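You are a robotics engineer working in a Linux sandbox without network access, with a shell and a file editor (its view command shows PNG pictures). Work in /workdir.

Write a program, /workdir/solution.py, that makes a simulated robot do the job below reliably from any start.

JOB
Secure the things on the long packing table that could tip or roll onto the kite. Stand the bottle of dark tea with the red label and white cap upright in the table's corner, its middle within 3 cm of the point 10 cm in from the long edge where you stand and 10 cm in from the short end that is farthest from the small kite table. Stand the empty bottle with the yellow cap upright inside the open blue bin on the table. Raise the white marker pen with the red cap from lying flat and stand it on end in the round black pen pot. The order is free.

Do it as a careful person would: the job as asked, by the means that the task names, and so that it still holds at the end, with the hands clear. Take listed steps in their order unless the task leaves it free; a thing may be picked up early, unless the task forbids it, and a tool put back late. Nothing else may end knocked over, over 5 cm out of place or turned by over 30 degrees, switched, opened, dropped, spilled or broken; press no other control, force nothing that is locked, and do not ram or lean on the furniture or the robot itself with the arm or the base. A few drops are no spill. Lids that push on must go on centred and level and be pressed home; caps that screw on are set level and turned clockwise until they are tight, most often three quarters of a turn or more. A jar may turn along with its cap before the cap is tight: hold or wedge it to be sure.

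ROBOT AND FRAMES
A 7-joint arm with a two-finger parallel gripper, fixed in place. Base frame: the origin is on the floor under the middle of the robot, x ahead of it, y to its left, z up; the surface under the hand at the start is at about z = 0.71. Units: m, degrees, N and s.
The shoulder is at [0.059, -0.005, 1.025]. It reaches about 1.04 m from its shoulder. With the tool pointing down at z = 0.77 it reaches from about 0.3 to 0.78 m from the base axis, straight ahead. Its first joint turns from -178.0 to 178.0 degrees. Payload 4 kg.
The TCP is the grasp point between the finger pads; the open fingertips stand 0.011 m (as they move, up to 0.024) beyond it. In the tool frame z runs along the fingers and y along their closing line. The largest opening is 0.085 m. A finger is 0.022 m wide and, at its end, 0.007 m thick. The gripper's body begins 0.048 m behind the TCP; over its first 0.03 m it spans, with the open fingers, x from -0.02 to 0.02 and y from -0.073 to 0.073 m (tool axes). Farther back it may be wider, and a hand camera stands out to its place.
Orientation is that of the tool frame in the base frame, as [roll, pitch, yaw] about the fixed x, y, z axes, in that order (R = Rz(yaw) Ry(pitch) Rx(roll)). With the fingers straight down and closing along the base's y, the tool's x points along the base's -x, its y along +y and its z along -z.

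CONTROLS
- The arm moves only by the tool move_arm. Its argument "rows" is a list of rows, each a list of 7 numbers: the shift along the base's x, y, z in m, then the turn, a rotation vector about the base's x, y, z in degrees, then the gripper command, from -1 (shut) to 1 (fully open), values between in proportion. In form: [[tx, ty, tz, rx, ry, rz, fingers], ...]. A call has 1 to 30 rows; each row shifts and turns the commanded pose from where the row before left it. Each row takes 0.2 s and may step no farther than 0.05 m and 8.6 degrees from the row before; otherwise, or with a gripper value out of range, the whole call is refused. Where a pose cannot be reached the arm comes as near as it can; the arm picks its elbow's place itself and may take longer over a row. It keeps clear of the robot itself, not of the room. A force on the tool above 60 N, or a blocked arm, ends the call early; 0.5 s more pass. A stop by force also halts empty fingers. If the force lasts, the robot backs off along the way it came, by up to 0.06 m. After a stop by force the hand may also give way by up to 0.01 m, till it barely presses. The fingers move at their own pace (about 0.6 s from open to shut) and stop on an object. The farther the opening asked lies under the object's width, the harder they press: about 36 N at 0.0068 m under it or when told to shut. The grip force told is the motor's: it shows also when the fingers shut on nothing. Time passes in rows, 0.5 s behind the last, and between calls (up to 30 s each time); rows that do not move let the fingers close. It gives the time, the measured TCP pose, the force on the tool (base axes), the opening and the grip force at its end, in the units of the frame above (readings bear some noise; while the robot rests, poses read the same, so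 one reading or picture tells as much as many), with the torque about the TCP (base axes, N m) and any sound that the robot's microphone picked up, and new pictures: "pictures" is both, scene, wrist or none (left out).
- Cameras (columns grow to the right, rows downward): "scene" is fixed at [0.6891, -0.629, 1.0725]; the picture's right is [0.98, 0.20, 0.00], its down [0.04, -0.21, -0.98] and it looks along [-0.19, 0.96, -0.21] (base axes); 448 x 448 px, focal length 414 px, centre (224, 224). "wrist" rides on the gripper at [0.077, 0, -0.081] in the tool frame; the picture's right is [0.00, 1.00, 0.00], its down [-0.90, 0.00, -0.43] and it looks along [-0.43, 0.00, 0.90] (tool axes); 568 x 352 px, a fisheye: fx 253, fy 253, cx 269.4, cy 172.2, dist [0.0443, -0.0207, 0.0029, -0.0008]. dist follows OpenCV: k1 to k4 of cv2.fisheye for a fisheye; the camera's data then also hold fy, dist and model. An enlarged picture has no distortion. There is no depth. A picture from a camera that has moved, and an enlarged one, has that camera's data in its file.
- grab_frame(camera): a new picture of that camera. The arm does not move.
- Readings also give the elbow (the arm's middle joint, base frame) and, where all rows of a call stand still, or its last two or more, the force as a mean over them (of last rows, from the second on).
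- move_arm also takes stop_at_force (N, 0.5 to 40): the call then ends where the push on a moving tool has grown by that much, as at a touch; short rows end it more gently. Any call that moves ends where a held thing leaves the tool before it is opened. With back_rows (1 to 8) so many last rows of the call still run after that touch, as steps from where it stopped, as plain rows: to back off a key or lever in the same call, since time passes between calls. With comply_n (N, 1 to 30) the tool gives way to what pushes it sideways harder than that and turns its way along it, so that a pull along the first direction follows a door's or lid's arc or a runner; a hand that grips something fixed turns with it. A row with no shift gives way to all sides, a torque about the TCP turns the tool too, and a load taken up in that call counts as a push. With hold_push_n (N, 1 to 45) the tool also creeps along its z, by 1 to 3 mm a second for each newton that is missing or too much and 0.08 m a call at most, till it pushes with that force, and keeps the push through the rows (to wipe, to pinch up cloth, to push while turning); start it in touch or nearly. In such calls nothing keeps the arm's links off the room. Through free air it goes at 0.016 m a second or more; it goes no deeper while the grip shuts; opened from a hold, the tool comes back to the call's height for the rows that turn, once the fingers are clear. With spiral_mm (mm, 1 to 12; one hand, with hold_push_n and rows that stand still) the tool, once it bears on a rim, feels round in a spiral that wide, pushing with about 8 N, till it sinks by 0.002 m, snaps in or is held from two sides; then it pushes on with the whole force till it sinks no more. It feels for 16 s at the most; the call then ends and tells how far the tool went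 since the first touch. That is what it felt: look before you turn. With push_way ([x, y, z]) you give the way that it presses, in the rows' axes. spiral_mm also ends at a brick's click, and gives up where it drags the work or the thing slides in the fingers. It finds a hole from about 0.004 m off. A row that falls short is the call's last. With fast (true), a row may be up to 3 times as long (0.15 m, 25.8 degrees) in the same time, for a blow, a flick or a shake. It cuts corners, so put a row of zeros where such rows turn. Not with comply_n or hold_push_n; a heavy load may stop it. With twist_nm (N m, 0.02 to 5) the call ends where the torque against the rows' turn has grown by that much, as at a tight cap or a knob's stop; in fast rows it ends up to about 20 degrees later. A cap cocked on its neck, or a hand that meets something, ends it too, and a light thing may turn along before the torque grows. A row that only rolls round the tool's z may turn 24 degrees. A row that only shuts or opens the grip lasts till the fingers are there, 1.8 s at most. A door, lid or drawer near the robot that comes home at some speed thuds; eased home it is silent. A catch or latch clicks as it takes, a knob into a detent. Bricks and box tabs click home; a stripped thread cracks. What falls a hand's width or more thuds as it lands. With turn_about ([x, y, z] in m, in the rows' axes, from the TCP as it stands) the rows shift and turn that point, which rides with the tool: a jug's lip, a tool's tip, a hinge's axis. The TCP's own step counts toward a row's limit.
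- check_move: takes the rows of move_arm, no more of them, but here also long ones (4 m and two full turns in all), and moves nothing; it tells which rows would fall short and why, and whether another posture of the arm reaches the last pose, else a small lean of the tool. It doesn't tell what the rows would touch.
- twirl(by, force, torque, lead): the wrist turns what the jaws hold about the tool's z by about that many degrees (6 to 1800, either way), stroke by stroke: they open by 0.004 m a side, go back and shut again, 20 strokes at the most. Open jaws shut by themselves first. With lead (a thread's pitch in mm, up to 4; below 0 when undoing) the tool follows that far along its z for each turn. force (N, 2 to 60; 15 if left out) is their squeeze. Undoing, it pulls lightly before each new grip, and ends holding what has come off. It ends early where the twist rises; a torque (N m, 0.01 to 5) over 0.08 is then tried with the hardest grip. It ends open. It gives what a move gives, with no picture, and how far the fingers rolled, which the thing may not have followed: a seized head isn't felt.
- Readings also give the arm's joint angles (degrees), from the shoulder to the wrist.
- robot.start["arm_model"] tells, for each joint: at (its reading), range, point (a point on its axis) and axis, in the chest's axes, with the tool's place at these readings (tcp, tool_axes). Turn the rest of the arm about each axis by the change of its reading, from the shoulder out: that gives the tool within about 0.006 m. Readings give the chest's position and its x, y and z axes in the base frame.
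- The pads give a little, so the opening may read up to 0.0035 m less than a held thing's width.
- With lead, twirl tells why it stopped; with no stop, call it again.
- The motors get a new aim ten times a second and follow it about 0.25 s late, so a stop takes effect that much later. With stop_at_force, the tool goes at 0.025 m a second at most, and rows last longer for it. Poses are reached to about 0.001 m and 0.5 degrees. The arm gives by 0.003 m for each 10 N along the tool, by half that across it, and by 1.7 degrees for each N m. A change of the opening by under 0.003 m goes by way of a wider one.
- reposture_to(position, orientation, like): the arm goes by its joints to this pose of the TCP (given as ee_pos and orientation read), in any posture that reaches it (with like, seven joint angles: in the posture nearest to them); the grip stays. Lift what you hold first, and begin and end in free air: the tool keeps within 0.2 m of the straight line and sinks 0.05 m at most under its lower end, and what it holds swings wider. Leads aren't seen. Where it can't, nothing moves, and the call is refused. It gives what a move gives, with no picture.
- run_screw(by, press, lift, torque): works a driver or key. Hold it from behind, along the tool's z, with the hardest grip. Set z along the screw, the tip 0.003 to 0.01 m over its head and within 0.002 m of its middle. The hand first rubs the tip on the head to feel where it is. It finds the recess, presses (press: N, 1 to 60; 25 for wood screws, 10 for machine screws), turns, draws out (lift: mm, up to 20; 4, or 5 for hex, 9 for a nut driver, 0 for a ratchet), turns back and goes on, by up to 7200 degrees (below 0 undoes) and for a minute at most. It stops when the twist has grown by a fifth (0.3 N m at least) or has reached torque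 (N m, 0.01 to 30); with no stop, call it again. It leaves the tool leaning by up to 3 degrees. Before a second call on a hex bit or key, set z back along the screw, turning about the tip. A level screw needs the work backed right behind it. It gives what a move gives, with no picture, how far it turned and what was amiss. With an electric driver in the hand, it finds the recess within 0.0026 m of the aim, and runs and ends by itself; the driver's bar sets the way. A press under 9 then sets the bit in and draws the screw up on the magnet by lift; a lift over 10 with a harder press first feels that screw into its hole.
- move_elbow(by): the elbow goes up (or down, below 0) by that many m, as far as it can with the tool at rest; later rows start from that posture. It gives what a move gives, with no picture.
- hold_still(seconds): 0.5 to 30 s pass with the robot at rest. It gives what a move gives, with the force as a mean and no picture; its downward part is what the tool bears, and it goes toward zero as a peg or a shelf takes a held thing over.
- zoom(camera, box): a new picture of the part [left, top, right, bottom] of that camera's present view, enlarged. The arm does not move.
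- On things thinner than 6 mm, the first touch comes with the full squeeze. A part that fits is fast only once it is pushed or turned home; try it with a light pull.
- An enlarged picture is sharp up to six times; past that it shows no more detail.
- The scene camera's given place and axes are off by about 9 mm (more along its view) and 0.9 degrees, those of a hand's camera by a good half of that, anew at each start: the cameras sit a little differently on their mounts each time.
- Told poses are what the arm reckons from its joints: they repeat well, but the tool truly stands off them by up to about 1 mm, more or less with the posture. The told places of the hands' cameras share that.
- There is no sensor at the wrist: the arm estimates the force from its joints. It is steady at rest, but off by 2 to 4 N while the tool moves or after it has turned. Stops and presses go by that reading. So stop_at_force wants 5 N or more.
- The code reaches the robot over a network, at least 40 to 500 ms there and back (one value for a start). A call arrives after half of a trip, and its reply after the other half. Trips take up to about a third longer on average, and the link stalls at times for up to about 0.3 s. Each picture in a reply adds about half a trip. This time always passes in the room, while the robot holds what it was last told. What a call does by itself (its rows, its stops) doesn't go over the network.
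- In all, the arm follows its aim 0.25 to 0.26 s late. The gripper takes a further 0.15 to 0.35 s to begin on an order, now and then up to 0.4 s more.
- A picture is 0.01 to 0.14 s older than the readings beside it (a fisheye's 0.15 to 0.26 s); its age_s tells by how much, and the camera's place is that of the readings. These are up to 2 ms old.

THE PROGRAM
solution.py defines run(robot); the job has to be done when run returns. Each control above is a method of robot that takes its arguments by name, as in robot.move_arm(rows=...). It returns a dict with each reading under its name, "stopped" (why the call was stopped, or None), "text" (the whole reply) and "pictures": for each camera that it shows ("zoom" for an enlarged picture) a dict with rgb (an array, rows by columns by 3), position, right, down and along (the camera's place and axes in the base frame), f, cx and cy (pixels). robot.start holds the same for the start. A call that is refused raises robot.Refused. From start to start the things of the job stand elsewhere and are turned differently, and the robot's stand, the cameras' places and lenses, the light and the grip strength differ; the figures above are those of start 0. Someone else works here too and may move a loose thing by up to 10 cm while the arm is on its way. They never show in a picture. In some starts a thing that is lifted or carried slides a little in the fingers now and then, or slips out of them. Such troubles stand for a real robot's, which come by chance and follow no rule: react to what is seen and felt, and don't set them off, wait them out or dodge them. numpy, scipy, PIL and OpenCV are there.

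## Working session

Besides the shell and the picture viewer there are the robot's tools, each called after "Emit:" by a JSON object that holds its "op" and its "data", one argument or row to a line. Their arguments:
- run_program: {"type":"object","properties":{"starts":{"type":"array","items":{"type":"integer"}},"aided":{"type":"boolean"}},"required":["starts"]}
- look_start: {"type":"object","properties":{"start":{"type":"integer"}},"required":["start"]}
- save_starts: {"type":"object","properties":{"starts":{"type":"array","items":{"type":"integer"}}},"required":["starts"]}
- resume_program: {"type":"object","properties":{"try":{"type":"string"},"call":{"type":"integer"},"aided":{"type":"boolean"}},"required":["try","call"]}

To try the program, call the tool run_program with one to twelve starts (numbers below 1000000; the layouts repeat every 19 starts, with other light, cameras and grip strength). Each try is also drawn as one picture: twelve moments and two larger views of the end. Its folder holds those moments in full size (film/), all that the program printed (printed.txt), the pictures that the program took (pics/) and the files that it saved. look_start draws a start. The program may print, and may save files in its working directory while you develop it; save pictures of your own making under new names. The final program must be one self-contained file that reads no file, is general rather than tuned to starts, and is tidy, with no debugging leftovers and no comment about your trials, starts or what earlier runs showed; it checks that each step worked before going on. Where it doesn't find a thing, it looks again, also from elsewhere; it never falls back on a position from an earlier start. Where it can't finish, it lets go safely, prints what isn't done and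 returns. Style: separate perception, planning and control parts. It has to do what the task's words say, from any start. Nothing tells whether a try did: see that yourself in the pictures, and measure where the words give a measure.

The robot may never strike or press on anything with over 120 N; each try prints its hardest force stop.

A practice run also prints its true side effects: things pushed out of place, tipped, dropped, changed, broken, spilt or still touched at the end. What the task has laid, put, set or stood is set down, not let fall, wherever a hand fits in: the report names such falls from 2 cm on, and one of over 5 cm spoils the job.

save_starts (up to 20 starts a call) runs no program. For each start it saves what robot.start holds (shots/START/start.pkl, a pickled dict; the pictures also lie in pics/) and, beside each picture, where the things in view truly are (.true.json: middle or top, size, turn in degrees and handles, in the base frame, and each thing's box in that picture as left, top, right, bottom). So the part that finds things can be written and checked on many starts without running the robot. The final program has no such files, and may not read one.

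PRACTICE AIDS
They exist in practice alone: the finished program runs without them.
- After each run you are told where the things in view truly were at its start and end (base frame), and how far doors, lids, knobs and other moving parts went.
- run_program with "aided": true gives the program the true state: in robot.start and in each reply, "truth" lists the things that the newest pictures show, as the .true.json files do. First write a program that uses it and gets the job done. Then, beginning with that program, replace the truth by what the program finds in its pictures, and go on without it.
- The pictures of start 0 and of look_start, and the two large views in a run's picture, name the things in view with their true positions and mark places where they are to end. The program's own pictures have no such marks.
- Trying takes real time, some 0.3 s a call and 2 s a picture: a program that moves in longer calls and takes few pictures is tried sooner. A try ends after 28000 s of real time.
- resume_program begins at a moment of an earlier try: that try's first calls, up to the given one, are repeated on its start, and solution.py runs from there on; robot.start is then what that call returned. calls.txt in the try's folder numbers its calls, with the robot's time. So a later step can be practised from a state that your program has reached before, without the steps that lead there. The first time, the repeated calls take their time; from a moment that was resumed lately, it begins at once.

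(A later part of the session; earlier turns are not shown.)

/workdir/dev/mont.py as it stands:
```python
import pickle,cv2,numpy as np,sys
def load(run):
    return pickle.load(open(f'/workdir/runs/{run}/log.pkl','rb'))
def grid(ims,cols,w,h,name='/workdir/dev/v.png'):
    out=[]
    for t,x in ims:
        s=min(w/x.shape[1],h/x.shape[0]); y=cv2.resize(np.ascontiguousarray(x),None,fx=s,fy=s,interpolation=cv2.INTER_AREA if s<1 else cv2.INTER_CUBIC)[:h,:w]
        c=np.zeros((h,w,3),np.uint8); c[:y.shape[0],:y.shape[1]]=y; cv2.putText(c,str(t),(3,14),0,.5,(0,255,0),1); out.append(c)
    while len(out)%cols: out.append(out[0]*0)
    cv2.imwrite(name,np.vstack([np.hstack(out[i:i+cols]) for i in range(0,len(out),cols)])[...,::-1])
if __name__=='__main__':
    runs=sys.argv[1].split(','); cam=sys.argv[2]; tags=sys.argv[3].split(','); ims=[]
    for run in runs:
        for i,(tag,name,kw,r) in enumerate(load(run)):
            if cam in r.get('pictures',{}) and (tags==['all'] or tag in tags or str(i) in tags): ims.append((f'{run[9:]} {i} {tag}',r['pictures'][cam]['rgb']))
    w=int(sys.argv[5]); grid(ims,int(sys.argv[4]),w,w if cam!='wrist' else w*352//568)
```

```bash
cd /workdir/dev && cat p1b_see.py p1c_scene.py
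```

```text
WOOD, YELLOW, WHITE, PALE, RED, PINK, BROWN, BLUE, DARK, OTHER, VISIBLE = range(11)


def ramp(values, zero, one):
    return np.clip((values - zero) / (one - zero), 0.0, 1.0)


def colour_classes(rgb):
    """Each pixel's share in each colour, once exposure and cast are evened out by the table's wood."""
    logs = np.log(cv2.GaussianBlur(rgb.astype(np.float32), None, 0.6) + 2)
    red, warm = logs[..., 0] - logs[..., 1], logs[..., 1] - logs[..., 2]
    wood = (red > 0.15) & (red < 0.5) & (warm > 0.33) & (warm < 0.8) & (rgb[..., 0] > 60) & (rgb[..., 0] < 253)
    reference = np.median(logs[wood], axis=0) if wood.mean() > 0.005 else np.log([190.0, 142.0, 87.0])
    logs = logs - reference + np.log([1.0, 0.78, 0.49])
    red, warm = logs[..., 0] - logs[..., 1], logs[..., 1] - logs[..., 2]
    bright = np.exp(logs.max(axis=2))
    grey = ramp(np.abs(red), 0.22, 0.1) * ramp(np.abs(warm), 0.26, 0.12)
    shares = {
        WOOD: ramp(warm, 0.12, 0.24) * ramp(red, 0.07, 0.14) * ramp(red, 0.48, 0.38) * ramp(bright, 0.45, 0.65),
        YELLOW: ramp(warm, 0.25, 0.45) * ramp(red - 0.06 * warm, 0.16, 0.08),
        WHITE: grey * ramp(bright, 0.4, 1.0),
        PALE: grey * ramp(bright, 0.3, 0.55),
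        RED: ramp(red, 0.35, 0.6) * ramp(warm, 0.35, 0.15) * ramp(warm, -0.16, -0.06),
        PINK: ramp(red, 0.35, 0.65) * ramp(warm, 0.1, -0.05) * ramp(bright, 0.5, 0.7),
        BROWN: ramp(red, 0.03, 0.16) * ramp(warm, 0.38, 0.24) * ramp(warm, -0.2, -0.1) * ramp(bright, 0.9, 0.7),
        BLUE: ramp(warm, -0.12, -0.32) * ramp(red, 0.05, -0.1),
        DARK: ramp(bright, 0.85, 0.45) * ramp(warm, 0.5, 0.25) * ramp(warm, -0.3, -0.15) * ramp(red, 0.35, 0.22)}
    # Clear plastic dulls the wood or the blue behind it, so this class takes in a bottle as a whole.
    dulled = ramp(red + warm, 0.64, 0.47) * ramp(red + warm, -0.7, -0.42)
    shares[OTHER] = np.max([dulled, shares[YELLOW], ramp(red, 0.42, 0.6)], axis=0)
    return [shares[which] for which in range(VISIBLE)]


def finger_shadow(view, pose, opening):
    """Which pixels the gripper hides."""
    height, width = view.rgb.shape[:2]
    pixels = np.stack(np.meshgrid(np.arange(1.5, width, 4), np.arange(1.5, height, 4)), axis=-1)
    rays, eye = view.rays(pixels) @ pose.axes, (view.eye - pose.at) @ pose.axes
    tip, side = fingertip_reach(opening), opening / 2
    boxes = [([-0.013, side - 0.002, tip - 0.04], [0.013, side + 0.014, tip + 0.002]),
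             ([-0.02, side - 0.012, -0.05], [0.02, side + 0.034, tip - 0.036]),
             ([-0.03, 0.0, -0.1], [0.022, 0.076, -0.045])]
    hidden = np.zeros(pixels.shape[:2], bool)
    for box, mirror in itertools.product(boxes, ([1, 1, 1], [1, -1, 1])):
        hits = (np.multiply(box, mirror) - eye) / (rays[..., None, :] + 1e-12)
        hidden |= hits.min(axis=-2).max(axis=-1) < hits.max(axis=-2).min(axis=-1)
    return cv2.resize(hidden.astype(np.float32), (width, height)) > 0


class Sight(View):
    """A view sorted into colours, less what the fingers and their load (in the tool frame) hide."""

    def __init__(self, reading, mount, load=None):
        super().__init__(reading["pictures"]["wrist"], mount)
        self.pose = Pose.of_reading(reading)
        height, width = self.rgb.shape[:2]
        hidden = finger_shadow(self, self.pose, reading["gripper_width"]).astype(np.uint8)
        if load is not None:
            outline = cv2.convexHull(self.project(in_room(load, self.pose).surface()).round().astype(np.int32))
            cv2.polylines(cv2.fillConvexPoly(hidden, outline, 1), [outline], True, 1, 7)
        visible = self.shows(np.stack(np.meshgrid(np.arange(width), np.arange(height)), axis=-1)) & (hidden == 0)
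        self.colours = np.stack([c * visible for c in colour_classes(self.rgb)] + [visible], axis=0).astype(np.float32)

    def colour(self, which, points):
        """The colour's share at points in space, and whether they are in sight."""
        return self.pixel_colour(which, self.project(points))

    def pixel_colour(self, which, pixels):
        return sample(self.colours[which], pixels), sample(self.colours[VISIBLE], pixels) > 0.99


def mean_of(values, weights, axis=-1):
    return (values * weights).sum(axis=axis) / (np.sum(weights * np.ones_like(values), axis=axis) + 1e-6)


def climb(score, start, spread, rounds=6, count=120):
    """Maximise a score that takes many guesses at once, by ever finer sampling round the best."""
    chance = np.random.default_rng(0)
    best = np.array(start, float)
    for _ in range(rounds):
        guesses = best + spread * np.r_[np.zeros((1, len(best))), chance.normal(size=(count, len(best)))]
        best = guesses[np.argmax(score(guesses))]
        spread = np.multiply(spread, 0.6)
    return best


def find_table(sights, z):
    """The near long edge and the left short end; the kite table stands beyond the right end."""
    def contrast(points, inward, gap):
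        steps, seen = [], []
        for sight in sights:
            (inner, a), (outer, b) = (sight.colour(WOOD, points + s * gap * inward) for s in (1, -1))
            steps.append(inner - outer)
            seen.append(a & b & (((sight.eye - points) * inward).sum(axis=-1) > -0.05))
        steps, seen = np.concatenate(steps, axis=-1), np.concatenate(seen, axis=-1)
        return (steps * seen).sum(axis=-1) / (seen.sum(axis=-1) + 10)

    def edges(guesses, gap):
        inward, along = level(guesses[:, :1]), level(guesses[:, :1] - 90)
        corner = z * UP + guesses[:, 1, None, None] * inward + guesses[:, 2, None, None] * along
        marks = np.linspace(0.02, 1.0, 50)[:, None]
        return contrast(corner + 0.8 * marks * along, inward, gap), contrast(corner + 0.5 * marks * inward, along, gap)

    guesses = np.array(list(itertools.product(np.arange(-90, 120, 2.0), np.arange(0.15, 0.75, 0.012), [-0.3])))
    best = guesses[np.argmax(edges(guesses, 0.015)[0])]
    guesses = best * [1, 1, 0] + np.arange(-0.9, 0.3, 0.005)[:, None] * UP
    best = guesses[np.argmax(edges(guesses, 0.015)[1])]
    for gap in (0.008, 0.003):
        best = climb(lambda g: np.add(*edges(g, gap)), best, [100 * gap, gap, gap])
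    if np.min(edges(best[None], 0.008)) < 0.4:
        return None
    inward, along = level(best[0]), level(best[0] - 90)
    return Table(z * UP + best[1] * inward + best[2] * along, along, inward)


@dataclass(frozen=True)
class Band:
    """A coloured stretch of a round thing. A band that ends the thing shows its end face too."""
    colour: int
    start: float
    end: float
    radius: float
    weight: float = 1.0
    faces: bool = False
    ring: bool = False


CAP = (BOTTLE_HEIGHT - CAP_HEIGHT, BOTTLE_HEIGHT, CAP_RADIUS)
LABEL = (0.12, 0.166, 0.031)
BANDS = {
    "tea": (Band(PINK, *LABEL), Band(WHITE, *CAP, faces=True), Band(BROWN, 0.01, 0.118, 0.031, 0.7)),
    "empty": (Band(YELLOW, *CAP, faces=True), Band(WHITE, *LABEL, 0.7)),
    "pen": (Band(PALE, 0.008, 0.089, 0.0085), Band(RED, 0.091, PEN_LENGTH, 0.0098, faces=True),
            Band(RED, 0.0, 0.008, 0.008, 0.25, faces=True)),
    "pot": (Band(DARK, 0.0, 0.006, POT_RADIUS, faces=True),
            Band(DARK, POT_HEIGHT - 0.004, POT_HEIGHT, POT_RADIUS, faces=True, ring=True)),
}


def outline_fit(sight, colour, inner, outer, filling, counts=1.0):
    """How well a colour fills an outline of pixels and stops at it, and how much of the outline is in sight."""
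    (inside, a), (outside, b) = sight.pixel_colour(colour, inner), sight.pixel_colour(colour, outer)
    edge = mean_of(np.clip(inside - outside, 0, None), (a & b) * counts)
    return 0.65 * edge + 0.35 * mean_of(*sight.pixel_colour(colour, filling)), mean_of(a & b, counts)


def silhouette_fit(sight, feet, axes, gap):
    """The outline fit of many placings of a bottle as a whole."""
    side = unit(np.cross(axes, sight.eye - feet) + 1e-9)
    turn = level(np.arange(0.0, 360.0, 22.5))
    ring = turn[:, :1] * side + turn[:, 1:2] * np.cross(side, axes)
    pixels = sight.project(np.concatenate([feet + s * axes + r * ring for s, r in BOTTLE_OUTLINE], axis=1))
    corners = np.take_along_axis(pixels, np.argmax(pixels @ turn[:, :2].T, axis=1)[..., None], axis=1)
    sides = np.roll(corners, -1, axis=1) - corners
    rim, sides = np.concatenate([corners + share * sides for share in (0.15, 0.5, 0.85)], axis=1), np.tile(sides, (1, 3, 1))
    step = np.maximum(1.5, 1.5 * gap * sight.focal[0] / np.linalg.norm(feet + 0.15 * axes - sight.eye, axis=-1, keepdims=True))
    outward = step * unit(sides[..., ::-1] * [1, -1] + 1e-9)
    return outline_fit(sight, OTHER, rim - outward, rim + outward, rim - 2 * outward, np.linalg.norm(sides, axis=-1))


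def round_fit(sight, kind, feet, axes, gap):
    """The fit of many placings of a round thing to one sight, and the weight of that sight."""
    turn = np.radians([0, 30, -30, 60, -60] * 2 + [90, -90] * 3)[:, None]
    end = np.array([1.0] * 5 + [-1.0] * 5 + [0.0] * 6)[:, None]
    along = end + np.array([0.0] * 10 + [-0.7, -0.7, 0.0, 0.0, 0.7, 0.7])[:, None]
    feet, axes = feet[:, None], axes[:, None]
    parts = [(*silhouette_fit(sight, feet, axes, gap), np.full(len(feet), 1.5))] if kind in BOTTLES else []
    for band in BANDS[kind]:
        half = (band.end - band.start) / 2
        middle = feet + (band.start + half) * axes
        toward = unit(sight.eye - middle)
        facing = (toward * axes).sum(axis=-1, keepdims=True)
        side = unit(np.cross(axes, toward) + 1e-9)
        front, ahead = np.cross(side, axes), np.cross(toward, side)
        far_rim = band.faces & (end * facing > 0) & ((half < 0.01) | (end > 0))
        rim = middle + half * along * axes + band.radius * (np.sin(turn) * side + np.where(far_rim, -1, 1) * np.cos(turn) * front)
        outward = unit(np.sin(turn) * side * np.where(end == 0, 1, np.abs(facing)) + end * np.cos(turn) * ahead)
        step = np.maximum(gap, 1.3 * np.linalg.norm(sight.eye - middle, axis=-1, keepdims=True) / sight.focal[0])
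        inner = rim - np.minimum(step, 0.0015 if band.ring else 0.6 * band.radius) * outward
        filling = inner if band.ring else (rim[:, ::2] + rim.mean(axis=1, keepdims=True)) / 2
        fit, seen = outline_fit(sight, band.colour, *map(sight.project, (inner, rim + step * outward, filling)))
        aslant = np.sqrt(np.clip(1 - facing[:, 0, 0] ** 2, 0, 1))
        parts.append((fit, seen, band.weight * np.maximum(band.faces, ramp(aslant, 0.25, 0.6))))
    fits, seen, weights = np.transpose(parts, (1, 0, 2))
    logs, shown = np.log(fits + 0.03), ramp(seen, 0.2, 0.7)
    return np.exp(mean_of(logs, weights * shown, 0)) - 0.03, ramp(mean_of(shown, weights, 0), 0.6, 0.9)


def bin_fit(sight, feet, axes, gap):
    """The overlap of many placings of the bin with the blue round them, and the weight of that sight."""
    half = np.array([BIN_LENGTH, BIN_WIDTH, BIN_HEIGHT]) / 2
    middles = feet + half[2] * UP
    toward = middles - sight.eye
    step = max(3.0, 2 * gap * sight.focal[0] / np.linalg.norm(toward[0]))
    pixels = grid(np.r_[sight.centre, 0], 1.4 * sight.focal[0], step).reshape(-1, 3)[:, :2]
    rays = sight.rays(pixels)
    around = toward @ rays.T > np.sqrt(np.clip((toward ** 2).sum(axis=1, keepdims=True) - 0.2 ** 2, 0, None))
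    wanted = around.any(axis=0)
    pixels, rays, around = pixels[wanted], rays[wanted], around[:, wanted]
    (blue, visible), (other, _) = sight.pixel_colour(BLUE, pixels), sight.pixel_colour(OTHER, pixels)
    enter, leave = 0.0, np.inf
    for way, size, taper in zip((axes, np.cross(UP, axes), UP[None]), half, BIN_TAPER):
        for normal in (way - taper / BIN_HEIGHT * UP, -way - taper / BIN_HEIGHT * UP):
            slope = (normal @ rays.T).astype(np.float32) + 1e-12
            reach = (size - taper / 2 + (normal * toward).sum(axis=1, keepdims=True)).astype(np.float32) / slope
            enter, leave = np.maximum(enter, np.where(slope < 0, reach, 0)), np.minimum(leave, np.where(slope > 0, reach, np.inf))
    inside = enter < leave
    amiss = visible * (1 - blue) * (1 - 0.7 * other)
    overlap = inside @ blue / (inside @ amiss + around @ blue + 1)
    return overlap ** 2, ramp(mean_of(visible, inside), 0.15, 0.4)


def sight_fit(sight, kind, feet, axes, gap):
    return bin_fit(sight, feet, axes, gap) if kind == "bin" else round_fit(sight, kind, feet, axes, gap)


def in_view(sight, thing):
    """Whether the sight would show enough of the thing to judge it."""
    return sight_fit(sight, thing.kind, thing.foot[None], thing.axis[None], 0.003)[1][0] > 0.9


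def fit_of(sights, kind, feet, axes, gap=0.003):
    """Fit from 0 to 1 of placings to the sights that show them."""
    fits, weights = np.transpose([sight_fit(s, kind, feet, axes, gap) for s in sights], (1, 0, 2))
    return (fits * weights).sum(axis=0) / np.maximum(weights.sum(axis=0), min(len(sights), 1.5))


def best_of(*findings):
    return max(findings, key=lambda found: found[0], default=(0.0, None))


def rest_axes(kind, stance):
    """The ways in which a thing's axis may point."""
    if stance == "leaning":
        tilts = np.radians(np.arange(12, 170 if kind == "pen" else 100, 7))
        return np.array([np.cos(t) * UP + np.sin(t) * level(b) for t in tilts
                         for b in np.linspace(0, 360, int(48 * np.sin(t)), endpoint=False)])
    if kind == "bin":
        return level(np.arange(0.0, 180.0, 15.0))
    return UP[None] if stance == "standing" else level(np.arange(0.0, 360.0, 7.5))


def agreement(sights, colour, points):
    """How far the sights agree that points have a colour."""
    shares, seen = np.transpose([s.colour(colour, points) for s in sights], (1, 0, 2))
    return shares.sum(axis=0) / np.maximum(seen.sum(axis=0), min(len(sights), 1.5))


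def likely_points(sights, colour, points, spacing, count):
    """The points, some way apart, at which the sights agree best on a colour."""
    score = agreement(sights, colour, points)
    order = np.argsort(-score)[:int((score > 0.25).sum())]
    _, first = np.unique(np.floor(points[order] / spacing).astype(int), axis=0, return_index=True)
    return points[order[np.sort(first)[:count]]]


def refine(sights, thing, stance, gaps=(0.005, 0.002)):
    """(fit, thing) with the thing shifted and turned a little to where it fits best."""
    free = {"standing": [1, 1, 0, thing.kind == "bin", 0], "lying": [1, 1, 0, 1, 0], "leaning": [1] * 5}[stance]
    arm = 0.0 if thing.kind == "bin" else 0.7 * thing.length
    turning = np.array([np.cross(UP, level(bearing(thing.axis))), UP])
    turning[1] = np.cross(thing.axis, turning[0])

    def placed(guesses):
        axes = unit(thing.axis + 10 * guesses[:, 3:] @ turning)
        return thing.foot + guesses[:, :3] + arm * (thing.axis - axes), axes

    best = np.zeros(5)
    for gap in np.repeat(gaps, 1 + (stance == "leaning")):
        spread = np.multiply(free, gap * (2.5 if thing.kind == "bin" else 1.0))
        best = climb(lambda g: fit_of(sights, thing.kind, *placed(g), gap), best, spread, 4, 120)
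    feet, axes = placed(best[None])
    return float(fit_of(sights, thing.kind, feet, axes)[0]), Thing(thing.kind, feet[0], axes[0])


def search(sights, table, kind, stance, near=None, radius=0.15):
    """(fit, thing) for the best placing in that stance, near a point or anywhere within reach."""
    step = {"bin": 0.025, "pen": 0.005}.get(kind, 0.007)
    centre, radius = (SHOULDER, 0.9) if near is None else (near, radius)
    points = grid(at_height(centre, table.z), radius, step).reshape(-1, 3)
    points = points[(table.margin(points) > 0) & (np.linalg.norm(points[:, :2] - centre[:2], axis=1) < radius)]
    if kind == "bin":
        colour, offset, girth, heights = BLUE, 0.0, 0.0, [0.0]
    else:
        band = next(b for b in BANDS[kind] if b.faces or stance != "standing")
        colour, offset, girth = band.colour, (band.start + band.end) / 2, OUTLINES[kind][0][1]
        heights = {"standing": [offset], "lying": [girth], "leaning": np.arange(girth / 2, offset + 0.02, 0.008)}[stance]
    axes = rest_axes(kind, stance)
    points = np.concatenate([points + h * UP for h in heights])
    count = 300 if kind == "bin" else 1500
    if len(points) > count:
        points = likely_points(sights, colour, points, 1.4 * step, count if stance == "standing" else 3 * count)
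    feet, axes = (points[:, None] - offset * axes).reshape(-1, 3), np.tile(axes, (len(points), 1))
    if stance == "leaning":
        lowest = feet[:, 2] + np.minimum(axes[:, 2], 0) * OUTLINES[kind][-1][0] - girth * np.hypot(axes[:, 0], axes[:, 1])
        resting = (np.abs(lowest - table.z - 0.004) < 0.012) | (np.abs(axes[:, 2]) < 0.05)
        feet, axes = feet[resting], axes[resting]
    if not len(feet):
        return 0.0, None
    if stance != "standing":
        colours = [agreement(sights, b.colour, feet + (b.start + share * (b.end - b.start)) * axes) + 0.2 / b.weight
                   for b in BANDS[kind] for share in (0.25, 0.75)]
        likely = np.argsort(-np.prod(colours, axis=0))[:2500]
        feet, axes = feet[likely], axes[likely]
    fits = fit_of(sights, kind, feet, axes, 0.007)
    found = []
    while len(found) < 3 and fits.max() > 0.6 * max([0.2] + [fit for fit, _ in found]):
        i = int(np.argmax(fits))
        found.append(refine(sights, Thing(kind, feet[i], axes[i]), stance))
        fits[np.linalg.norm(feet - feet[i], axis=1) + 0.05 * np.linalg.norm(axes - axes[i], axis=1) < 0.035] = 0
    return best_of(*found)


def pen_in_pot(sights, pot):
    """(fit, pen) for the best placing of the pen on end in the pot, either way up."""
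    floor = pot.foot + POT_FLOOR * UP
    feet = grid(floor, 0.027, 0.009).reshape(-1, 3)
    feet = feet[np.linalg.norm(feet - floor, axis=1) < 0.03]
    axes = unit(feet + POT_HEIGHT * UP - feet[:, None]).reshape(-1, 3)
    feet = np.repeat(feet, len(feet), axis=0)
    feet, axes = np.r_[feet, feet + PEN_LENGTH * axes], np.r_[axes, -axes]
    best = np.argsort(-fit_of(sights, "pen", feet, axes, 0.005))[:3]
    return best_of(*(refine(sights, Thing("pen", feet[i], axes[i]), "leaning", (0.003,)) for i in best))


def held_pen(first, now, pen):
    """The pen in the tool frame after it may have swung and slid between the fingers since the first sight."""
    pivot = pen.foot + ((0.018 * UP - pen.foot) @ pen.axis) * pen.axis
    sideways = np.array([0.0, 1.0, 0.0])
    facing = np.cross(pen.axis, sideways) * np.sign(np.cross(pen.axis, sideways) @ (CAMERA_IN_TOOL - pivot))
    turn = np.radians([-30, -15, 0, 15, 30])[:, None, None]
    skin = pen.foot + np.arange(-0.003, PEN_LENGTH + 0.003, 0.0005)[:, None] * pen.axis
    skin = skin + PEN_RADIUS * (np.cos(turn) * facing + np.sin(turn) * sideways)

    def moved(points, guesses):
        swings = Rotation.from_euler("y", guesses[:, :1], degrees=True).as_matrix().transpose(0, 2, 1)
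        return pivot + (points.reshape(-1, 3) - pivot) @ swings + (guesses[:, 1:] @ [pen.axis, facing])[:, None]

    def markings(sight, guesses, blur):
        pixels = sight.project(sight.pose.at + moved(skin, guesses) @ sight.pose.axes.T)
        logs = np.log(sample(sight.rgb.astype(np.float32), pixels) + 10).reshape(len(guesses), *skin.shape).mean(axis=1)
        redness = np.clip(logs @ [1.0, -1.5, 0.5], 0, 0.5)
        return unit(ndimage.gaussian_filter1d(redness, blur, order=1) + 1e-9)

    def likeness(guesses, blur):
        return markings(now, guesses, blur) @ markings(first, np.zeros((1, 3)), blur)[0] - np.abs(guesses) @ [0.002, 5, 20]

    guesses = np.array(list(itertools.product(np.arange(-60, 61, 2.0), np.arange(-0.016, 0.017, 0.002), [0.0])))
    best = guesses[np.argmax(likeness(guesses, 5))]
    best = climb(lambda g: likeness(g, 3), best, [2, 0.002, 0.001], 5, 80)
    foot, head = moved(np.array([pen.foot, pen.head]), best[None])[0]
    return float(likeness(best[None], 3)[0]), Thing("pen", foot, unit(head - foot))


class Scene:
    """What is known of the table and the things on it."""
    SURE, PLAUSIBLE = 0.4, 0.3

    def __init__(self, table):
        self.table = table
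        self.things = {}

    def space(self, *without):
        return space_without(self.table, self.things, *without)

    def stance(self, thing):
        if thing.kind in CONTAINERS.values() or (thing.kind in BOTTLES and thing.upright):
            return "standing"
        flat = abs(thing.elevation) < 2 and thing.foot[2] < self.table.z + OUTLINES[thing.kind][0][1] + 0.001
        return "lying" if flat else "leaning"

    def find(self, kind, sights, near=None):
        """(fit, thing) for the best placing in whatever stance; the usual stance is preferred."""
        def in_stance(stance):
            return search(sights, self.table, kind, stance, near, 0.22)

        usual = in_stance("lying" if kind == "pen" else "standing")
        if kind == "pen" and "pot" in self.things:
            usual = best_of(usual, pen_in_pot(sights, self.things["pot"]))
        if kind in CONTAINERS.values() or usual[0] > (self.SURE if kind == "pen" else 0.8):
            return usual
        fit, thing = best_of(in_stance("lying"), in_stance("leaning"))
        return (fit, thing) if fit > usual[0] + 0.12 and thing.elevation < 80 else usual

    def update(self, kind, sights):
        """Find a thing again where it was or near by. Returns whether it was found."""
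        old = self.things[kind]
        stance = self.stance(old)
        fit, thing = refine(sights, old, stance)
        if fit < 0.8 or stance == "leaning":
            other_fit, other = self.find(kind, sights, old.middle)
            if other_fit > fit + (-0.12 if stance == "leaning" and other and other.upright else 0.12):
                fit, thing = other_fit, other
        if fit > self.PLAUSIBLE:
            self.things[kind] = thing
        return fit > self.PLAUSIBLE

    def notice_moves(self, sight, without):
        """Take note of things that the sight clearly shows somewhere else."""
        for kind, old in self.things.items():
            stance = self.stance(old)
            if kind in without or stance == "leaning" or not in_view(sight, old):
                continue
            fit = fit_of([sight], kind, old.foot[None], old.axis[None], 0.005)[0]
            if fit < (0.55 if kind == "bin" else 0.2):
                other_fit, other = search([sight], self.table, kind, stance, old.middle)
                if other_fit > max(0.45, fit + 0.3):
                    self.things[kind] = other

    def knows(self, kind):
        """Whether the thing and the container it belongs in have been found."""
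        return kind in self.things and CONTAINERS.get(kind, kind) in self.things

    def is_secured(self, kind):
        if not self.knows(kind):
            return False
        thing = self.things[kind]
        if kind == "tea":
            return thing.upright and apart(thing.foot, self.table.corner_spot) < 0.022
        container = self.things[CONTAINERS[kind]]
        if kind == "pen":
            return abs(thing.elevation) > 50 and apart(thing.middle, container.foot) < POT_RADIUS
        offset = np.abs([container.axis, np.cross(UP, container.axis)] @ (thing.foot - container.foot))
        return thing.upright and bool(np.all(offset < np.array([BIN_LENGTH, BIN_WIDTH]) / 2 - 0.015))
```

```bash
cd /workdir/dev && cat p1a_cam.py; cat t_loss.py; cat common.py; ls /workdir/runs | tail -20
```

```text
# ======================================================================================
# Perception
# ======================================================================================

class View:
    """A picture from the hand camera. `mount` (turn, shift) corrects the camera's told place."""

    def __init__(self, picture, mount):
        self.rgb = np.asarray(picture["rgb"])
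        self.focal = np.array([picture["f"], picture.get("fy", picture["f"])])
        self.centre = np.array([picture["cx"], picture["cy"]]) - 0.5
        self.dist = picture.get("dist")
        self.told_axes = np.column_stack([picture["right"], picture["down"], picture["along"]])
        self.told_eye = np.array(picture["position"], float)
        self.remount(mount)

    def remount(self, mount):
        self.axes = self.told_axes @ Rotation.from_rotvec(mount[:3]).as_matrix()
        self.eye = self.told_eye + self.told_axes @ mount[3:]

    def _radius(self, angle):
        if self.dist is None:
            return np.tan(np.minimum(angle, 1.5))
        return angle * np.polyval([*self.dist[::-1], 1.0], np.minimum(angle, 1.5) ** 2)

    def project(self, points):
        local = (points - self.eye) @ self.axes
        off = np.linalg.norm(local[..., :2], axis=-1, keepdims=True) + 1e-12
        return self.centre + self.focal * local[..., :2] / off * self._radius(np.arctan2(off, local[..., 2:]))

    def rays(self, pixels):
        flat = (pixels - self.centre) / self.focal
        off = np.linalg.norm(flat, axis=-1, keepdims=True) + 1e-12
        table = np.linspace(0, 1.5, 600)
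        angle = np.interp(off, self._radius(table), table)
        return np.concatenate([np.sin(angle) * flat / off, np.cos(angle)], axis=-1) @ self.axes.T

    def on_level(self, pixels, z):
        """Where the pixels' rays meet the level plane at height z."""
        rays = self.rays(pixels)
        return self.eye + rays * (z - self.eye[2]) / np.minimum(rays[..., 2:], -1e-3)

    def shows(self, pixels):
        """Whether pixels lie in the frame and inside the lens's circle."""
        inside = np.all((pixels > 1) & (pixels < np.array(self.rgb.shape[1::-1]) - 2), axis=-1)
        return inside & ((self.dist is None) | (np.linalg.norm((pixels - self.centre) / self.focal, axis=-1) < 1.12))


def zoom_box(view, point, radius):
    """The part of a view that shows so much round a point."""
    half = min(130.0, view.focal[0] * radius / np.linalg.norm(point - view.eye))
    size = np.array(view.rgb.shape[1::-1])
    middle = np.clip(view.project(point), 0, size)
    return np.clip([middle - half, middle + half], 0, size).astype(int).ravel().tolist()


def sample(image, pixels):
    """Interpolated values of an image at an array of pixels."""
    flat = pixels.reshape(-1, 2).astype(np.float32)
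    block = np.resize(flat, (len(flat) // 1024 + 1, 1024, 2))
    values = cv2.remap(image, block, None, cv2.INTER_LINEAR, borderMode=cv2.BORDER_REPLICATE)
    return values.reshape(-1, *image.shape[2:])[:len(flat)].reshape(*pixels.shape[:-1], *image.shape[2:])


def grid(centre, half, step):
    """A square, level array of points."""
    marks = np.arange(-half, half + step / 2, step)
    x, y = np.meshgrid(marks, marks)
    return centre + np.stack([x, y, np.zeros_like(x)], axis=-1)


def texture_matches(views, z, slack):
    """Pixel pairs (view, pixels, view, pixels) that show the same spot of the table's texture."""
    step, half = 0.0015, 14
    reach = half + int(slack / step)
    points = grid(np.mean([v.on_level(v.centre * [1.0, 0.6], z) for v in views], axis=0), 0.55, step)
    maps = []
    for view in views:
        pixels = view.project(points)
        flat = np.log(sample(view.rgb.astype(np.float32), pixels) + 20)
        flat = cv2.GaussianBlur(flat, None, 1.2) - cv2.GaussianBlur(flat, None, 6)
        usable = view.shows(pixels) & (unit(view.eye - points)[..., 2] > 0.6)
        maps.append((view, flat, cv2.erode(usable.astype(np.uint8), np.ones((2 * reach + 3,) * 2), borderValue=0)))
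    pairs = []
    for (a, flat_a, usable_a), (b, flat_b, usable_b) in itertools.combinations(maps, 2):
        corners = cv2.goodFeaturesToTrack(flat_a.mean(axis=2), 400, 0.001, 10, mask=usable_a & usable_b, blockSize=9)
        found = []
        for col, row in ([] if corners is None else corners[:, 0].astype(int)):
            fit = cv2.matchTemplate(flat_b[row - reach:row + reach + 1, col - reach:col + reach + 1],
                                    flat_a[row - half:row + half + 1, col - half:col + half + 1], cv2.TM_CCOEFF_NORMED)
            _, peak, _, (i, j) = cv2.minMaxLoc(fit)
            if peak < 0.75 or min(i, j) < 1 or max(i, j) > len(fit) - 2:
                continue
            top = fit[j - 1:j + 2, i - 1:i + 2]
            slope = np.array([top[1, 2] - top[1, 0], top[2, 1] - top[0, 1]]) / 2
            skew = (top[0, 0] + top[2, 2] - top[0, 2] - top[2, 0]) / 4
            curve = -np.array([[top[1] @ [1, -2, 1], skew], [skew, top[:, 1] @ [1, -2, 1]]])
            if np.linalg.eigvalsh(curve)[0] > 0.02:
                shift = np.array([i, j]) - (reach - half) + np.linalg.solve(curve, slope)
                found.append((points[row, col], points[row, col] + step * np.r_[shift, 0]))
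        if found:
            found = np.array(found)
            pairs.append((a, a.project(found[:, 0]), b, b.project(found[:, 1])))
    return pairs


def calibrate(views):
    """The camera's mount and the table's height that make the views agree on the table top,
    and the number of matches that bear them out."""
    def misfit(guess, pairs):
        for view in views:
            view.remount(guess[:6])
        z = NOMINAL_TABLE_Z + guess[6]
        gaps = [(a.on_level(in_a, z) - b.on_level(in_b, z))[:, :2] / 0.001 for a, in_a, b, in_b in pairs]
        return np.concatenate(gaps + [np.zeros((0, 2))])

    def solve(guess, pairs, tolerances, height_spread):
        spread = np.array([0.01] * 3 + [0.005] * 3 + [height_spread])
        for tolerance in tolerances:
            weights = 1 / (1 + (misfit(guess, pairs) ** 2).sum(axis=1, keepdims=True) / tolerance ** 2)
            guess = spread * optimize.least_squares(
                lambda scaled: np.r_[(weights * misfit(spread * scaled, pairs)).ravel(), scaled], np.zeros(7)).x
        return guess, int((np.linalg.norm(misfit(guess, pairs), axis=1) < 1).sum())

    guess, _ = solve(np.zeros(7), texture_matches(views, NOMINAL_TABLE_Z, 0.036), (20, 8, 4, 2), 0.005)
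    pairs = texture_matches(views, NOMINAL_TABLE_Z + guess[6], 0.008)
    guess, agreeing = solve(guess, pairs, (2, 1, 0.7), 0.005)
    if abs(guess[6]) < 0.008:
        # Height and camera depth are hard to tell apart, so small differences go to the camera.
        guess, agreeing = solve(guess, pairs, (1, 0.7), 0.0001)
    return guess[:6], NOMINAL_TABLE_Z + guess[6], agreeing

from common import *
for f in sorted(sum([glob.glob(f'/workdir/runs/{p}*/log.pkl') for p in sys.argv[1:]],[])):
    L=pickle.load(open(f,'rb')); g=None
    for i,(tag,name,kw,r) in enumerate(L):
        if name=='zoom': continue
        if tag.endswith('grip'): g=i
        if 'release' in tag: g=None
        if g and r['gripper_width']<.012:
            print(f.split('/')[-2],i,tag,'rows',len(kw['rows']),(r['stopped'] or '')[8:17],'dt',[round(x[3]['time']-L[g][3]['time'],1) for x in L[g+1:i+1]],'w',[round(x[3]['gripper_width']*1e3,1) for x in L[g:i]],'F',L[g][3]['grip_force'],'z',r['ee_pos'][2],'lean',round(Pose.of_reading(L[g][3]).lean),round(Pose.of_reading(r).lean),r.get('heard')); g=None
import pickle,glob,sys,time,os
from mont import load,grid as montage
import numpy as np
np.set_printoptions(precision=3,suppress=True,linewidth=200)
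for f in sorted(glob.glob('/workdir/dev/p[0-9]*.py')): exec(compile(open(f).read(),f,'exec'))
RUNS=[f'004_start{i}' for i in range(3)]+[f'005_start{i}' for i in range(3,15)]
def frames(run):
    """yield tag, reading, truth dict (accumulated), zoom"""
    W={}; log=load(run); out=[]
    for i,(tag,name,kw,r) in enumerate(log):
        if 'wrist' not in r.get('pictures',{}): continue
        tr=r.get('truth',[]); bs=[t for t in tr if t['name']=='empty bottle']; lids=[np.array(t['centre']) for t in tr if t['name']=='lid']
        for j,t in enumerate(bs):
            c=np.array(t['centre'])
            if len(bs)==2: k=('tea','empty')[j]
            elif 'tea' in W: k=min(('tea','empty'),key=lambda k:apart(W[k].middle,c))
            else: continue
            ax=UP
            if t['tilt']>3:
                l=[l for l in lids if abs(np.linalg.norm(l-c)-.109)<.004]
                if not l: continue
                ax=unit(l[0]-c)
            W[k]=Thing(k,c-.113*ax,ax)
        for t in tr:
            if t['name']=='marker pen': a=level(float(t['yaw'])) if t['foot_top_z'][1]-t['foot_top_z'][0]<.05 else UP; W['pen']=Thing('pen',np.array(t['centre'])-a*PEN_LENGTH/2,a)
            if t['name']=='pen pot': W['pot']=Thing('pot',at_height(t['centre'],.71),UP)
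            if 'bin' in t['name']: W['bin']=Thing('bin',at_height(t.get('centre',t.get('top')),.71),level(t['yaw']-90.))
            if t['name']=='packing table front': a,b=level(-45.),level(45.); W['table']=Table(np.array(t['top'])-.75*a-.13*b,a,b)
        z=log[i+1][3]['pictures'].get('zoom') if i+1<len(log) else None
        out.append((tag,r,dict(W),z))
    return out

def mount_of(run):
    import re
    M=pickle.load(open('/workdir/dev/mounts.pkl','rb'))
    if run in M: return M[run][0]
    return np.array(eval(re.search(r'calibrate \((\[.*?\])',open(f'/workdir/runs/{run}/out.txt').read()).group(1)))
def sights_of(run,idx,load_=None):
    L=load(run); m=mount_of(run); return [Sight(L[i][3],m,load_) for i in idx]
def draw(s,things):
    im=s.rgb.copy()
    for t,c in zip(things,((0,255,0),(0,255,255),(255,0,255),(255,255,255),(0,0,0))):
        if t is None: continue
        if t.kind=='bin':
            for p in s.project(t.surface())[-70:]: cv2.circle(im,tuple(int(x) for x in p.round()),1,c)
            continue
        for d,r in OUTLINES[t.kind]: cv2.polylines(im,[s.project(circle(t.foot+d*t.axis,t.axis,r,24)).round().astype(np.int32)],True,c)
    return im
exec(open('/workdir/dev/x_log.py').read().split('def run(')[0])
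006_start19
006_start34
007_start19
007_start20
007_start34
007_start35
007_start36
007_start37
008_start21
008_start22
008_start23
008_start24
008_start25
008_start26
008_start27
008_start28
008_start29
008_start30
008_start31
008_start32
```

```bash
cd /workdir/dev && python3 t_loss.py 005 006 007 008 2>&1 | cut -c1-260; sed -n 1,200p /workdir/runs/008_start21/out.txt | cut -c1-170 | tail -75
```

```text
006_start19 56 pot_pen.travel rows 6  dt [0.8, 2.7] w [20.4, 20.4] F 35.0 z 0.785 lean 30 30 None
006_start19 106 move_bottle.lower.feel_toward rows 17 in row 16 dt [1.6, 2.3, 5.7, 6.5, 10.3] w [26.5, 26.5, 26.5, 26.5, 26.5] F 35.0 z 0.9925 lean 25 25 thud
008_start21 70 pot_pen.travel rows 6 in row 6: dt [0.9, 3.5] w [20.3, 20.0] F 23.6 z 0.7822 lean 40 40 None
008_start21 89 pot_pen.travel rows 6 in row 6: dt [0.9, 3.5] w [20.3, 20.3] F 24.0 z 0.7822 lean 40 40 None
008_start21 109 pot_pen.travel rows 6  dt [0.9, 3.0] w [19.7, 19.7] F 24.3 z 0.7832 lean 40 40 None
008_start21 140 pot_pen.go_to.travel rows 6 in row 6: dt [0.8, 3.0, 7.5, 8.4, 11.3, 12.2, 14.3, 18.8, 23.3, 26.6, 28.6, 29.5, 32.3] w [18.0, 18.0, 18.0, 17.7, 17.7, 17.7, 17.7, 17.7, 17.7, 17.7, 17.7, 17.7, 17.7] F 23.9 z 0.9437 lean 40 -46 thud
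008_start27 64 pot_pen.lower.feel_toward rows 19 in row 14 dt [1.0, 3.2, 7.1, 8.1, 11.6, 12.6, 14.6, 18.1] w [20.3, 20.3, 20.3, 20.3, 20.3, 20.3, 20.3, 20.3] F 26.0 z 0.904 lean 20 -71 None
008_start28 38 move_bottle.travel rows 5  dt [1.7] w [30.3] F 31.9 z 0.9696 lean 0 0 None
008_start28 75 pot_pen.go_to.travel rows 11 in row 8: dt [0.9, 2.9, 5.6] w [16.7, 16.7, 16.7] F 33.5 z 0.8776 lean 40 8 None
008_start28 95 pot_pen.travel rows 6  dt [0.9, 3.0] w [16.7, 16.7] F 32.6 z 0.7835 lean 40 40 None
008_start31 41 pot_pen.go_to.travel rows 17 in row 8: dt [1.1, 3.4, 6.4] w [16.6, 16.6, 16.6] F 37.9 z 0.8867 lean 40 29 None
008_start31 67 pot_pen.lower.feel_toward rows 19 in row 10 dt [1.0, 3.4, 8.4, 9.4, 12.6, 13.6, 15.9, 18.6] w [16.6, 16.6, 16.6, 16.6, 16.6, 16.6, 16.6, 16.6] F 38.1 z 0.9283 lean 40 -50 thud
103 t292 pot_pen>plan_pick pen (0.551 GP[0.51, 0.288, 0.737]/t60l40r0 pen@[0.32, 0.314, 0.782])
105 t298 update>refine lying (0.918 pen@[0.508, 0.341, 0.719]/b-87e0)
105 t298 take>confirm pen pen@[0.508, 0.341, 0.719]/b-87e0
106 t302 take>feel_toward 0.000
Looking again, since the marker pen is no longer between the fingers.
   [call 110 withdraw.rise t 307.7 stopped in row 1: the held thing left the too  [0.5106, 0.2875, 0.783] 0.0 [2.3, -2.2, -0.4] ]
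119 t332 survey>find bin (0.719 bin@[0.775, -0.025, 0.773]/b127e0)
119 t332 survey>find pot (0.532 pot@[0.32, 0.314, 0.759])
119 t332 survey>find tea (0.653 tea@[0.162, 0.501, 0.825])
119 t332 survey>find empty (0.736 empty@[0.781, -0.03, 0.825])
119 t332 survey>find pen (0.739 pen@[0.508, 0.339, 0.719]/b-85e0)
119 t332 next_step>plan_order (pen)
121 t344 update>refine standing (0.750 pot@[0.32, 0.314, 0.759])
121 t344 update>find pot (0.750 pot@[0.32, 0.314, 0.759])
121 t344 inspect>confirm pot pot@[0.32, 0.314, 0.759]
123 t347 update>refine lying (0.886 pen@[0.508, 0.339, 0.719]/b-85e0)
123 t347 inspect>confirm pen pen@[0.508, 0.339, 0.719]/b-85e0
123 t347 pot_pen>plan_pick pen (0.519 GP[0.513, 0.285, 0.737]/t63l40r0 pen@[0.32, 0.314, 0.782])
125 t353 update>refine lying (0.882 pen@[0.508, 0.338, 0.719]/b-86e0)
125 t353 take>confirm pen pen@[0.508, 0.338, 0.719]/b-86e0
126 t357 take>feel_toward 0.001
129 t362 pose_in_pot>held_pen (1.000 pen@[0.03, 0.0, 0.048]/b180e-40)
129 t362 pose_in_pot>plan_stand (0.509 P[0.303, 0.317, 0.835]/t118l-50r-0)
129 t362 pot_pen>plan_peek P[0.314, 0.386, 0.953]/t114l-20r0
131 t368 update>refine standing (0.775 pot@[0.319, 0.313, 0.759])
131 t368 update>find pot (0.772 pot@[0.319, 0.314, 0.759])
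131 t368 pot_pen>confirm pot pot@[0.319, 0.313, 0.759]
131 t368 pose_in_pot>held_pen (0.987 pen@[0.029, 0.0, 0.051]/b180e-43)
131 t368 pose_in_pot>plan_stand (0.172 P[0.302, 0.316, 0.837]/t118l-47r-0)
133 t371 pose_in_pot>held_pen (0.988 pen@[0.029, 0.0, 0.051]/b180e-43)
133 t371 pose_in_pot>plan_stand (0.143 P[0.302, 0.316, 0.837]/t118l-47r-0)
136 t382 lower>feel_toward -0.014
137 t386 pot_pen>plan_peek P[0.314, 0.385, 0.955]/t114l-20r0
139 t389 update>refine standing (0.790 pot@[0.319, 0.314, 0.759])
139 t389 update>find pot (0.791 pot@[0.319, 0.314, 0.759])
139 t389 pot_pen>confirm pot pot@[0.319, 0.314, 0.759]
139 t389 pose_in_pot>held_pen (0.895 pen@[0.02, 0.0, 0.043]/b180e-43)
139 t389 pose_in_pot>plan_stand (0.170 P[0.301, 0.317, 0.825]/t118l-47r-0)
   [call 140 pot_pen.go_to.travel t 391.4 stopped in row 6: the held thing left the too thud [0.3021, 0.3208, 0.9437] 0.0 [0.4, -1.2, -1.1] ]
Looking again, since the marker pen is no longer between the fingers.
150 t416 survey>find bin (0.718 bin@[0.776, -0.026, 0.773]/b127e0)
150 t416 survey>find pot (0.525 pot@[0.321, 0.314, 0.759])
150 t416 survey>find tea (0.661 tea@[0.162, 0.501, 0.825])
150 t416 survey>find empty (0.745 empty@[0.781, -0.031, 0.825])
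150 t416 survey>find pen (0.743 pen@[0.405, 0.36, 0.719]/b-17e0)
150 t416 next_step>plan_order (pen)
152 t429 update>refine standing (0.730 pot@[0.321, 0.313, 0.759])
152 t429 update>find pot (0.731 pot@[0.321, 0.313, 0.759])
152 t429 inspect>confirm pot pot@[0.321, 0.313, 0.759]
154 t432 update>refine lying (0.896 pen@[0.406, 0.36, 0.719]/b-17e0)
154 t432 inspect>confirm pen pen@[0.406, 0.36, 0.719]/b-17e0
154 t432 pot_pen>plan_pick pen (0.232 GP[0.458, 0.344, 0.737]/t122l40r0 pen@[0.321, 0.313, 0.782])
156 t440 update>refine lying (0.882 pen@[0.406, 0.359, 0.719]/b-17e0)
156 t440 take>confirm pen pen@[0.406, 0.359, 0.719]/b-17e0
157 t443 take>feel_toward 0.001
160 t448 pose_in_pot>held_pen (1.000 pen@[0.03, 0.0, 0.049]/b180e-40)
160 t448 pose_in_pot>plan_stand (0.161 P[0.303, 0.316, 0.836]/t118l-50r-0)
160 t448 pot_pen>plan_peek P[0.315, 0.385, 0.954]/t114l-20r0
162 t453 update>refine standing (0.801 pot@[0.319, 0.313, 0.759])
162 t453 pot_pen>confirm pot pot@[0.319, 0.313, 0.759]
162 t453 pose_in_pot>held_pen (0.986 pen@[0.031, 0.0, 0.05]/b180e-40)
162 t453 pose_in_pot>plan_stand (0.164 P[0.302, 0.316, 0.837]/t118l-50r-0)
164 t456 pose_in_pot>held_pen (0.983 pen@[0.031, 0.0, 0.05]/b180e-40)
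164 t456 pose_in_pot>plan_stand (0.140 P[0.302, 0.316, 0.837]/t118l-50r-0)
   [call 167 pot_pen.lower.feel_toward t 467.0 stopped in row 17: the force on the tool chan  [0.3015, 0.3161, 0.8353] 0.0177 [-1.2, 0.6, 1.6] ]
167 t467 lower>feel_toward -0.002
168 t468 still_there>refine standing (0.671 pot@[0.322, 0.314, 0.759])
174 t479 pot_pen>pen_in_pot (0.625 pen@[0.319, 0.31, 0.778])
183 t504 survey>find bin (0.724 bin@[0.776, -0.025, 0.773]/b127e0)
183 t504 survey>find pot (0.499 pot@[0.321, 0.314, 0.759])
183 t504 survey>find tea (0.653 tea@[0.162, 0.501, 0.825])
183 t504 survey>find empty (0.744 empty@[0.781, -0.031, 0.825])
183 t504 survey>find pen (0.398 pen@[0.31, 0.314, 0.776]/b-14e80)
187 t527 seek>find pen (0.676 pen@[0.318, 0.312, 0.778])
Both bottles and the pen stand in their places.
```

```bash
cd /workdir/dev && cat mont.py; python3 - <<'E'
from common import *
L=load('008_start21')
ims=[]
for i,(tag,name,kw,r) in enumerate(L):
    if tag=='pot_pen.look' and L[i-1][0].endswith('grip'):
        im=np.asarray(r['pictures']['wrist']['rgb'])[60:300,150:390]
        im=cv2.resize(im,None,fx=2,fy=2,interpolation=cv2.INTER_CUBIC).copy(); cv2.putText(im,f"{i} w{r['gripper_width']*1e3:.1f}",(5,20),0,.6,(0,255,0),2); ims.append(im)
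        print(i,r['gripper_width'],r['force'],r['ee_pos'],L[i-2][3]['force'],L[i+1][3]['force'],L[i+1][3]['text'][:200].replace('\n',' '))
ims+= [np.zeros_like(ims[0])]*(6-len(ims))
cv2.imwrite('v.png',np.vstack([np.hstack(ims[:3]),np.hstack(ims[3:])])[...,::-1])
E
```

```text
import pickle,cv2,numpy as np,sys
def load(run):
    return pickle.load(open(f'/workdir/runs/{run}/log.pkl','rb'))
def grid(ims,cols,w,h,name='/workdir/dev/v.png'):
    out=[]
    for t,x in ims:
        s=min(w/x.shape[1],h/x.shape[0]); y=cv2.resize(np.ascontiguousarray(x),None,fx=s,fy=s,interpolation=cv2.INTER_AREA if s<1 else cv2.INTER_CUBIC)[:h,:w]
        c=np.zeros((h,w,3),np.uint8); c[:y.shape[0],:y.shape[1]]=y; cv2.putText(c,str(t),(3,14),0,.5,(0,255,0),1); out.append(c)
    while len(out)%cols: out.append(out[0]*0)
    cv2.imwrite(name,np.vstack([np.hstack(out[i:i+cols]) for i in range(0,len(out),cols)])[...,::-1])
if __name__=='__main__':
    runs=sys.argv[1].split(','); cam=sys.argv[2]; tags=sys.argv[3].split(','); ims=[]
    for run in runs:
        for i,(tag,name,kw,r) in enumerate(load(run)):
            if cam in r.get('pictures',{}) and (tags==['all'] or tag in tags or str(i) in tags): ims.append((f'{run[9:]} {i} {tag}',r['pictures'][cam]['rgb']))
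    w=int(sys.argv[5]); grid(ims,int(sys.argv[4]),w,w if cam!='wrist' else w*352//568)
69 0.02 [1.4, -1.2, 0.3] [0.5047, 0.2887, 0.7379] [1.1, -1.6, 0.1] [1.5, -1.3, -1.5] time: 193.5 ee_pos: [0.5051, 0.2879, 0.7822] orientation: [179.9, -40.1, 92.6] force: [1.5, -1.3, -1.5] ft_torque: [0.09, 0.1, 0.08] gripper_width: 0.0 grip_force: 14.8 joint angles: [-20.0, 64.1, -52
88 0.0203 [-0.9, -1.0, 0.4] [0.5071, 0.2889, 0.7374] [-0.1, -1.1, 0.1] [-0.7, 0.6, -1.4] time: 250.3 ee_pos: [0.5062, 0.2874, 0.7822] orientation: [-180.0, -40.3, 92.8] force: [-0.7, 0.6, -1.4] ft_torque: [-0.03, -0.03, 0.03] gripper_width: 0.0 grip_force: 18.4 joint angles: [-20.4, 64.6,
108 0.0197 [0.3, -2.0, 2.1] [0.5109, 0.2875, 0.7374] [0.0, -1.7, 2.6] [-0.5, -1.1, -0.5] time: 306.9 ee_pos: [0.511, 0.2872, 0.7832] orientation: [-180.0, -39.9, 93.1] force: [-0.5, -1.1, -0.5] ft_torque: [0.06, 0.02, -0.22] gripper_width: 0.0 grip_force: 18.9 joint angles: [-20.3, 64.9, 
128 0.018 [2.3, 1.5, -2.0] [0.512, 0.284, 0.7369] [2.5, 1.2, -0.1] [2.0, 1.1, -1.8] time: 362.1 ee_pos: [0.5112, 0.2839, 0.7829] orientation: [179.9, -40.2, 93.5] force: [2.0, 1.1, -1.8] ft_torque: [0.08, 0.24, 0.3] gripper_width: 0.018 grip_force: 24.0 joint angles: [-20.6, 64.7, -5
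159 0.018 [1.0, -1.3, 1.0] [0.4585, 0.3439, 0.7369] [-0.2, -1.3, 0.9] [-0.4, 0.0, -2.9] time: 448.2 ee_pos: [0.4581, 0.343, 0.7825] orientation: [-179.9, -40.1, 162.4] force: [-0.4, 0.0, -2.9] ft_torque: [-0.04, 0.26, 0.01] gripper_width: 0.018 grip_force: 23.9 joint angles: [7.4, 78.2, 
```

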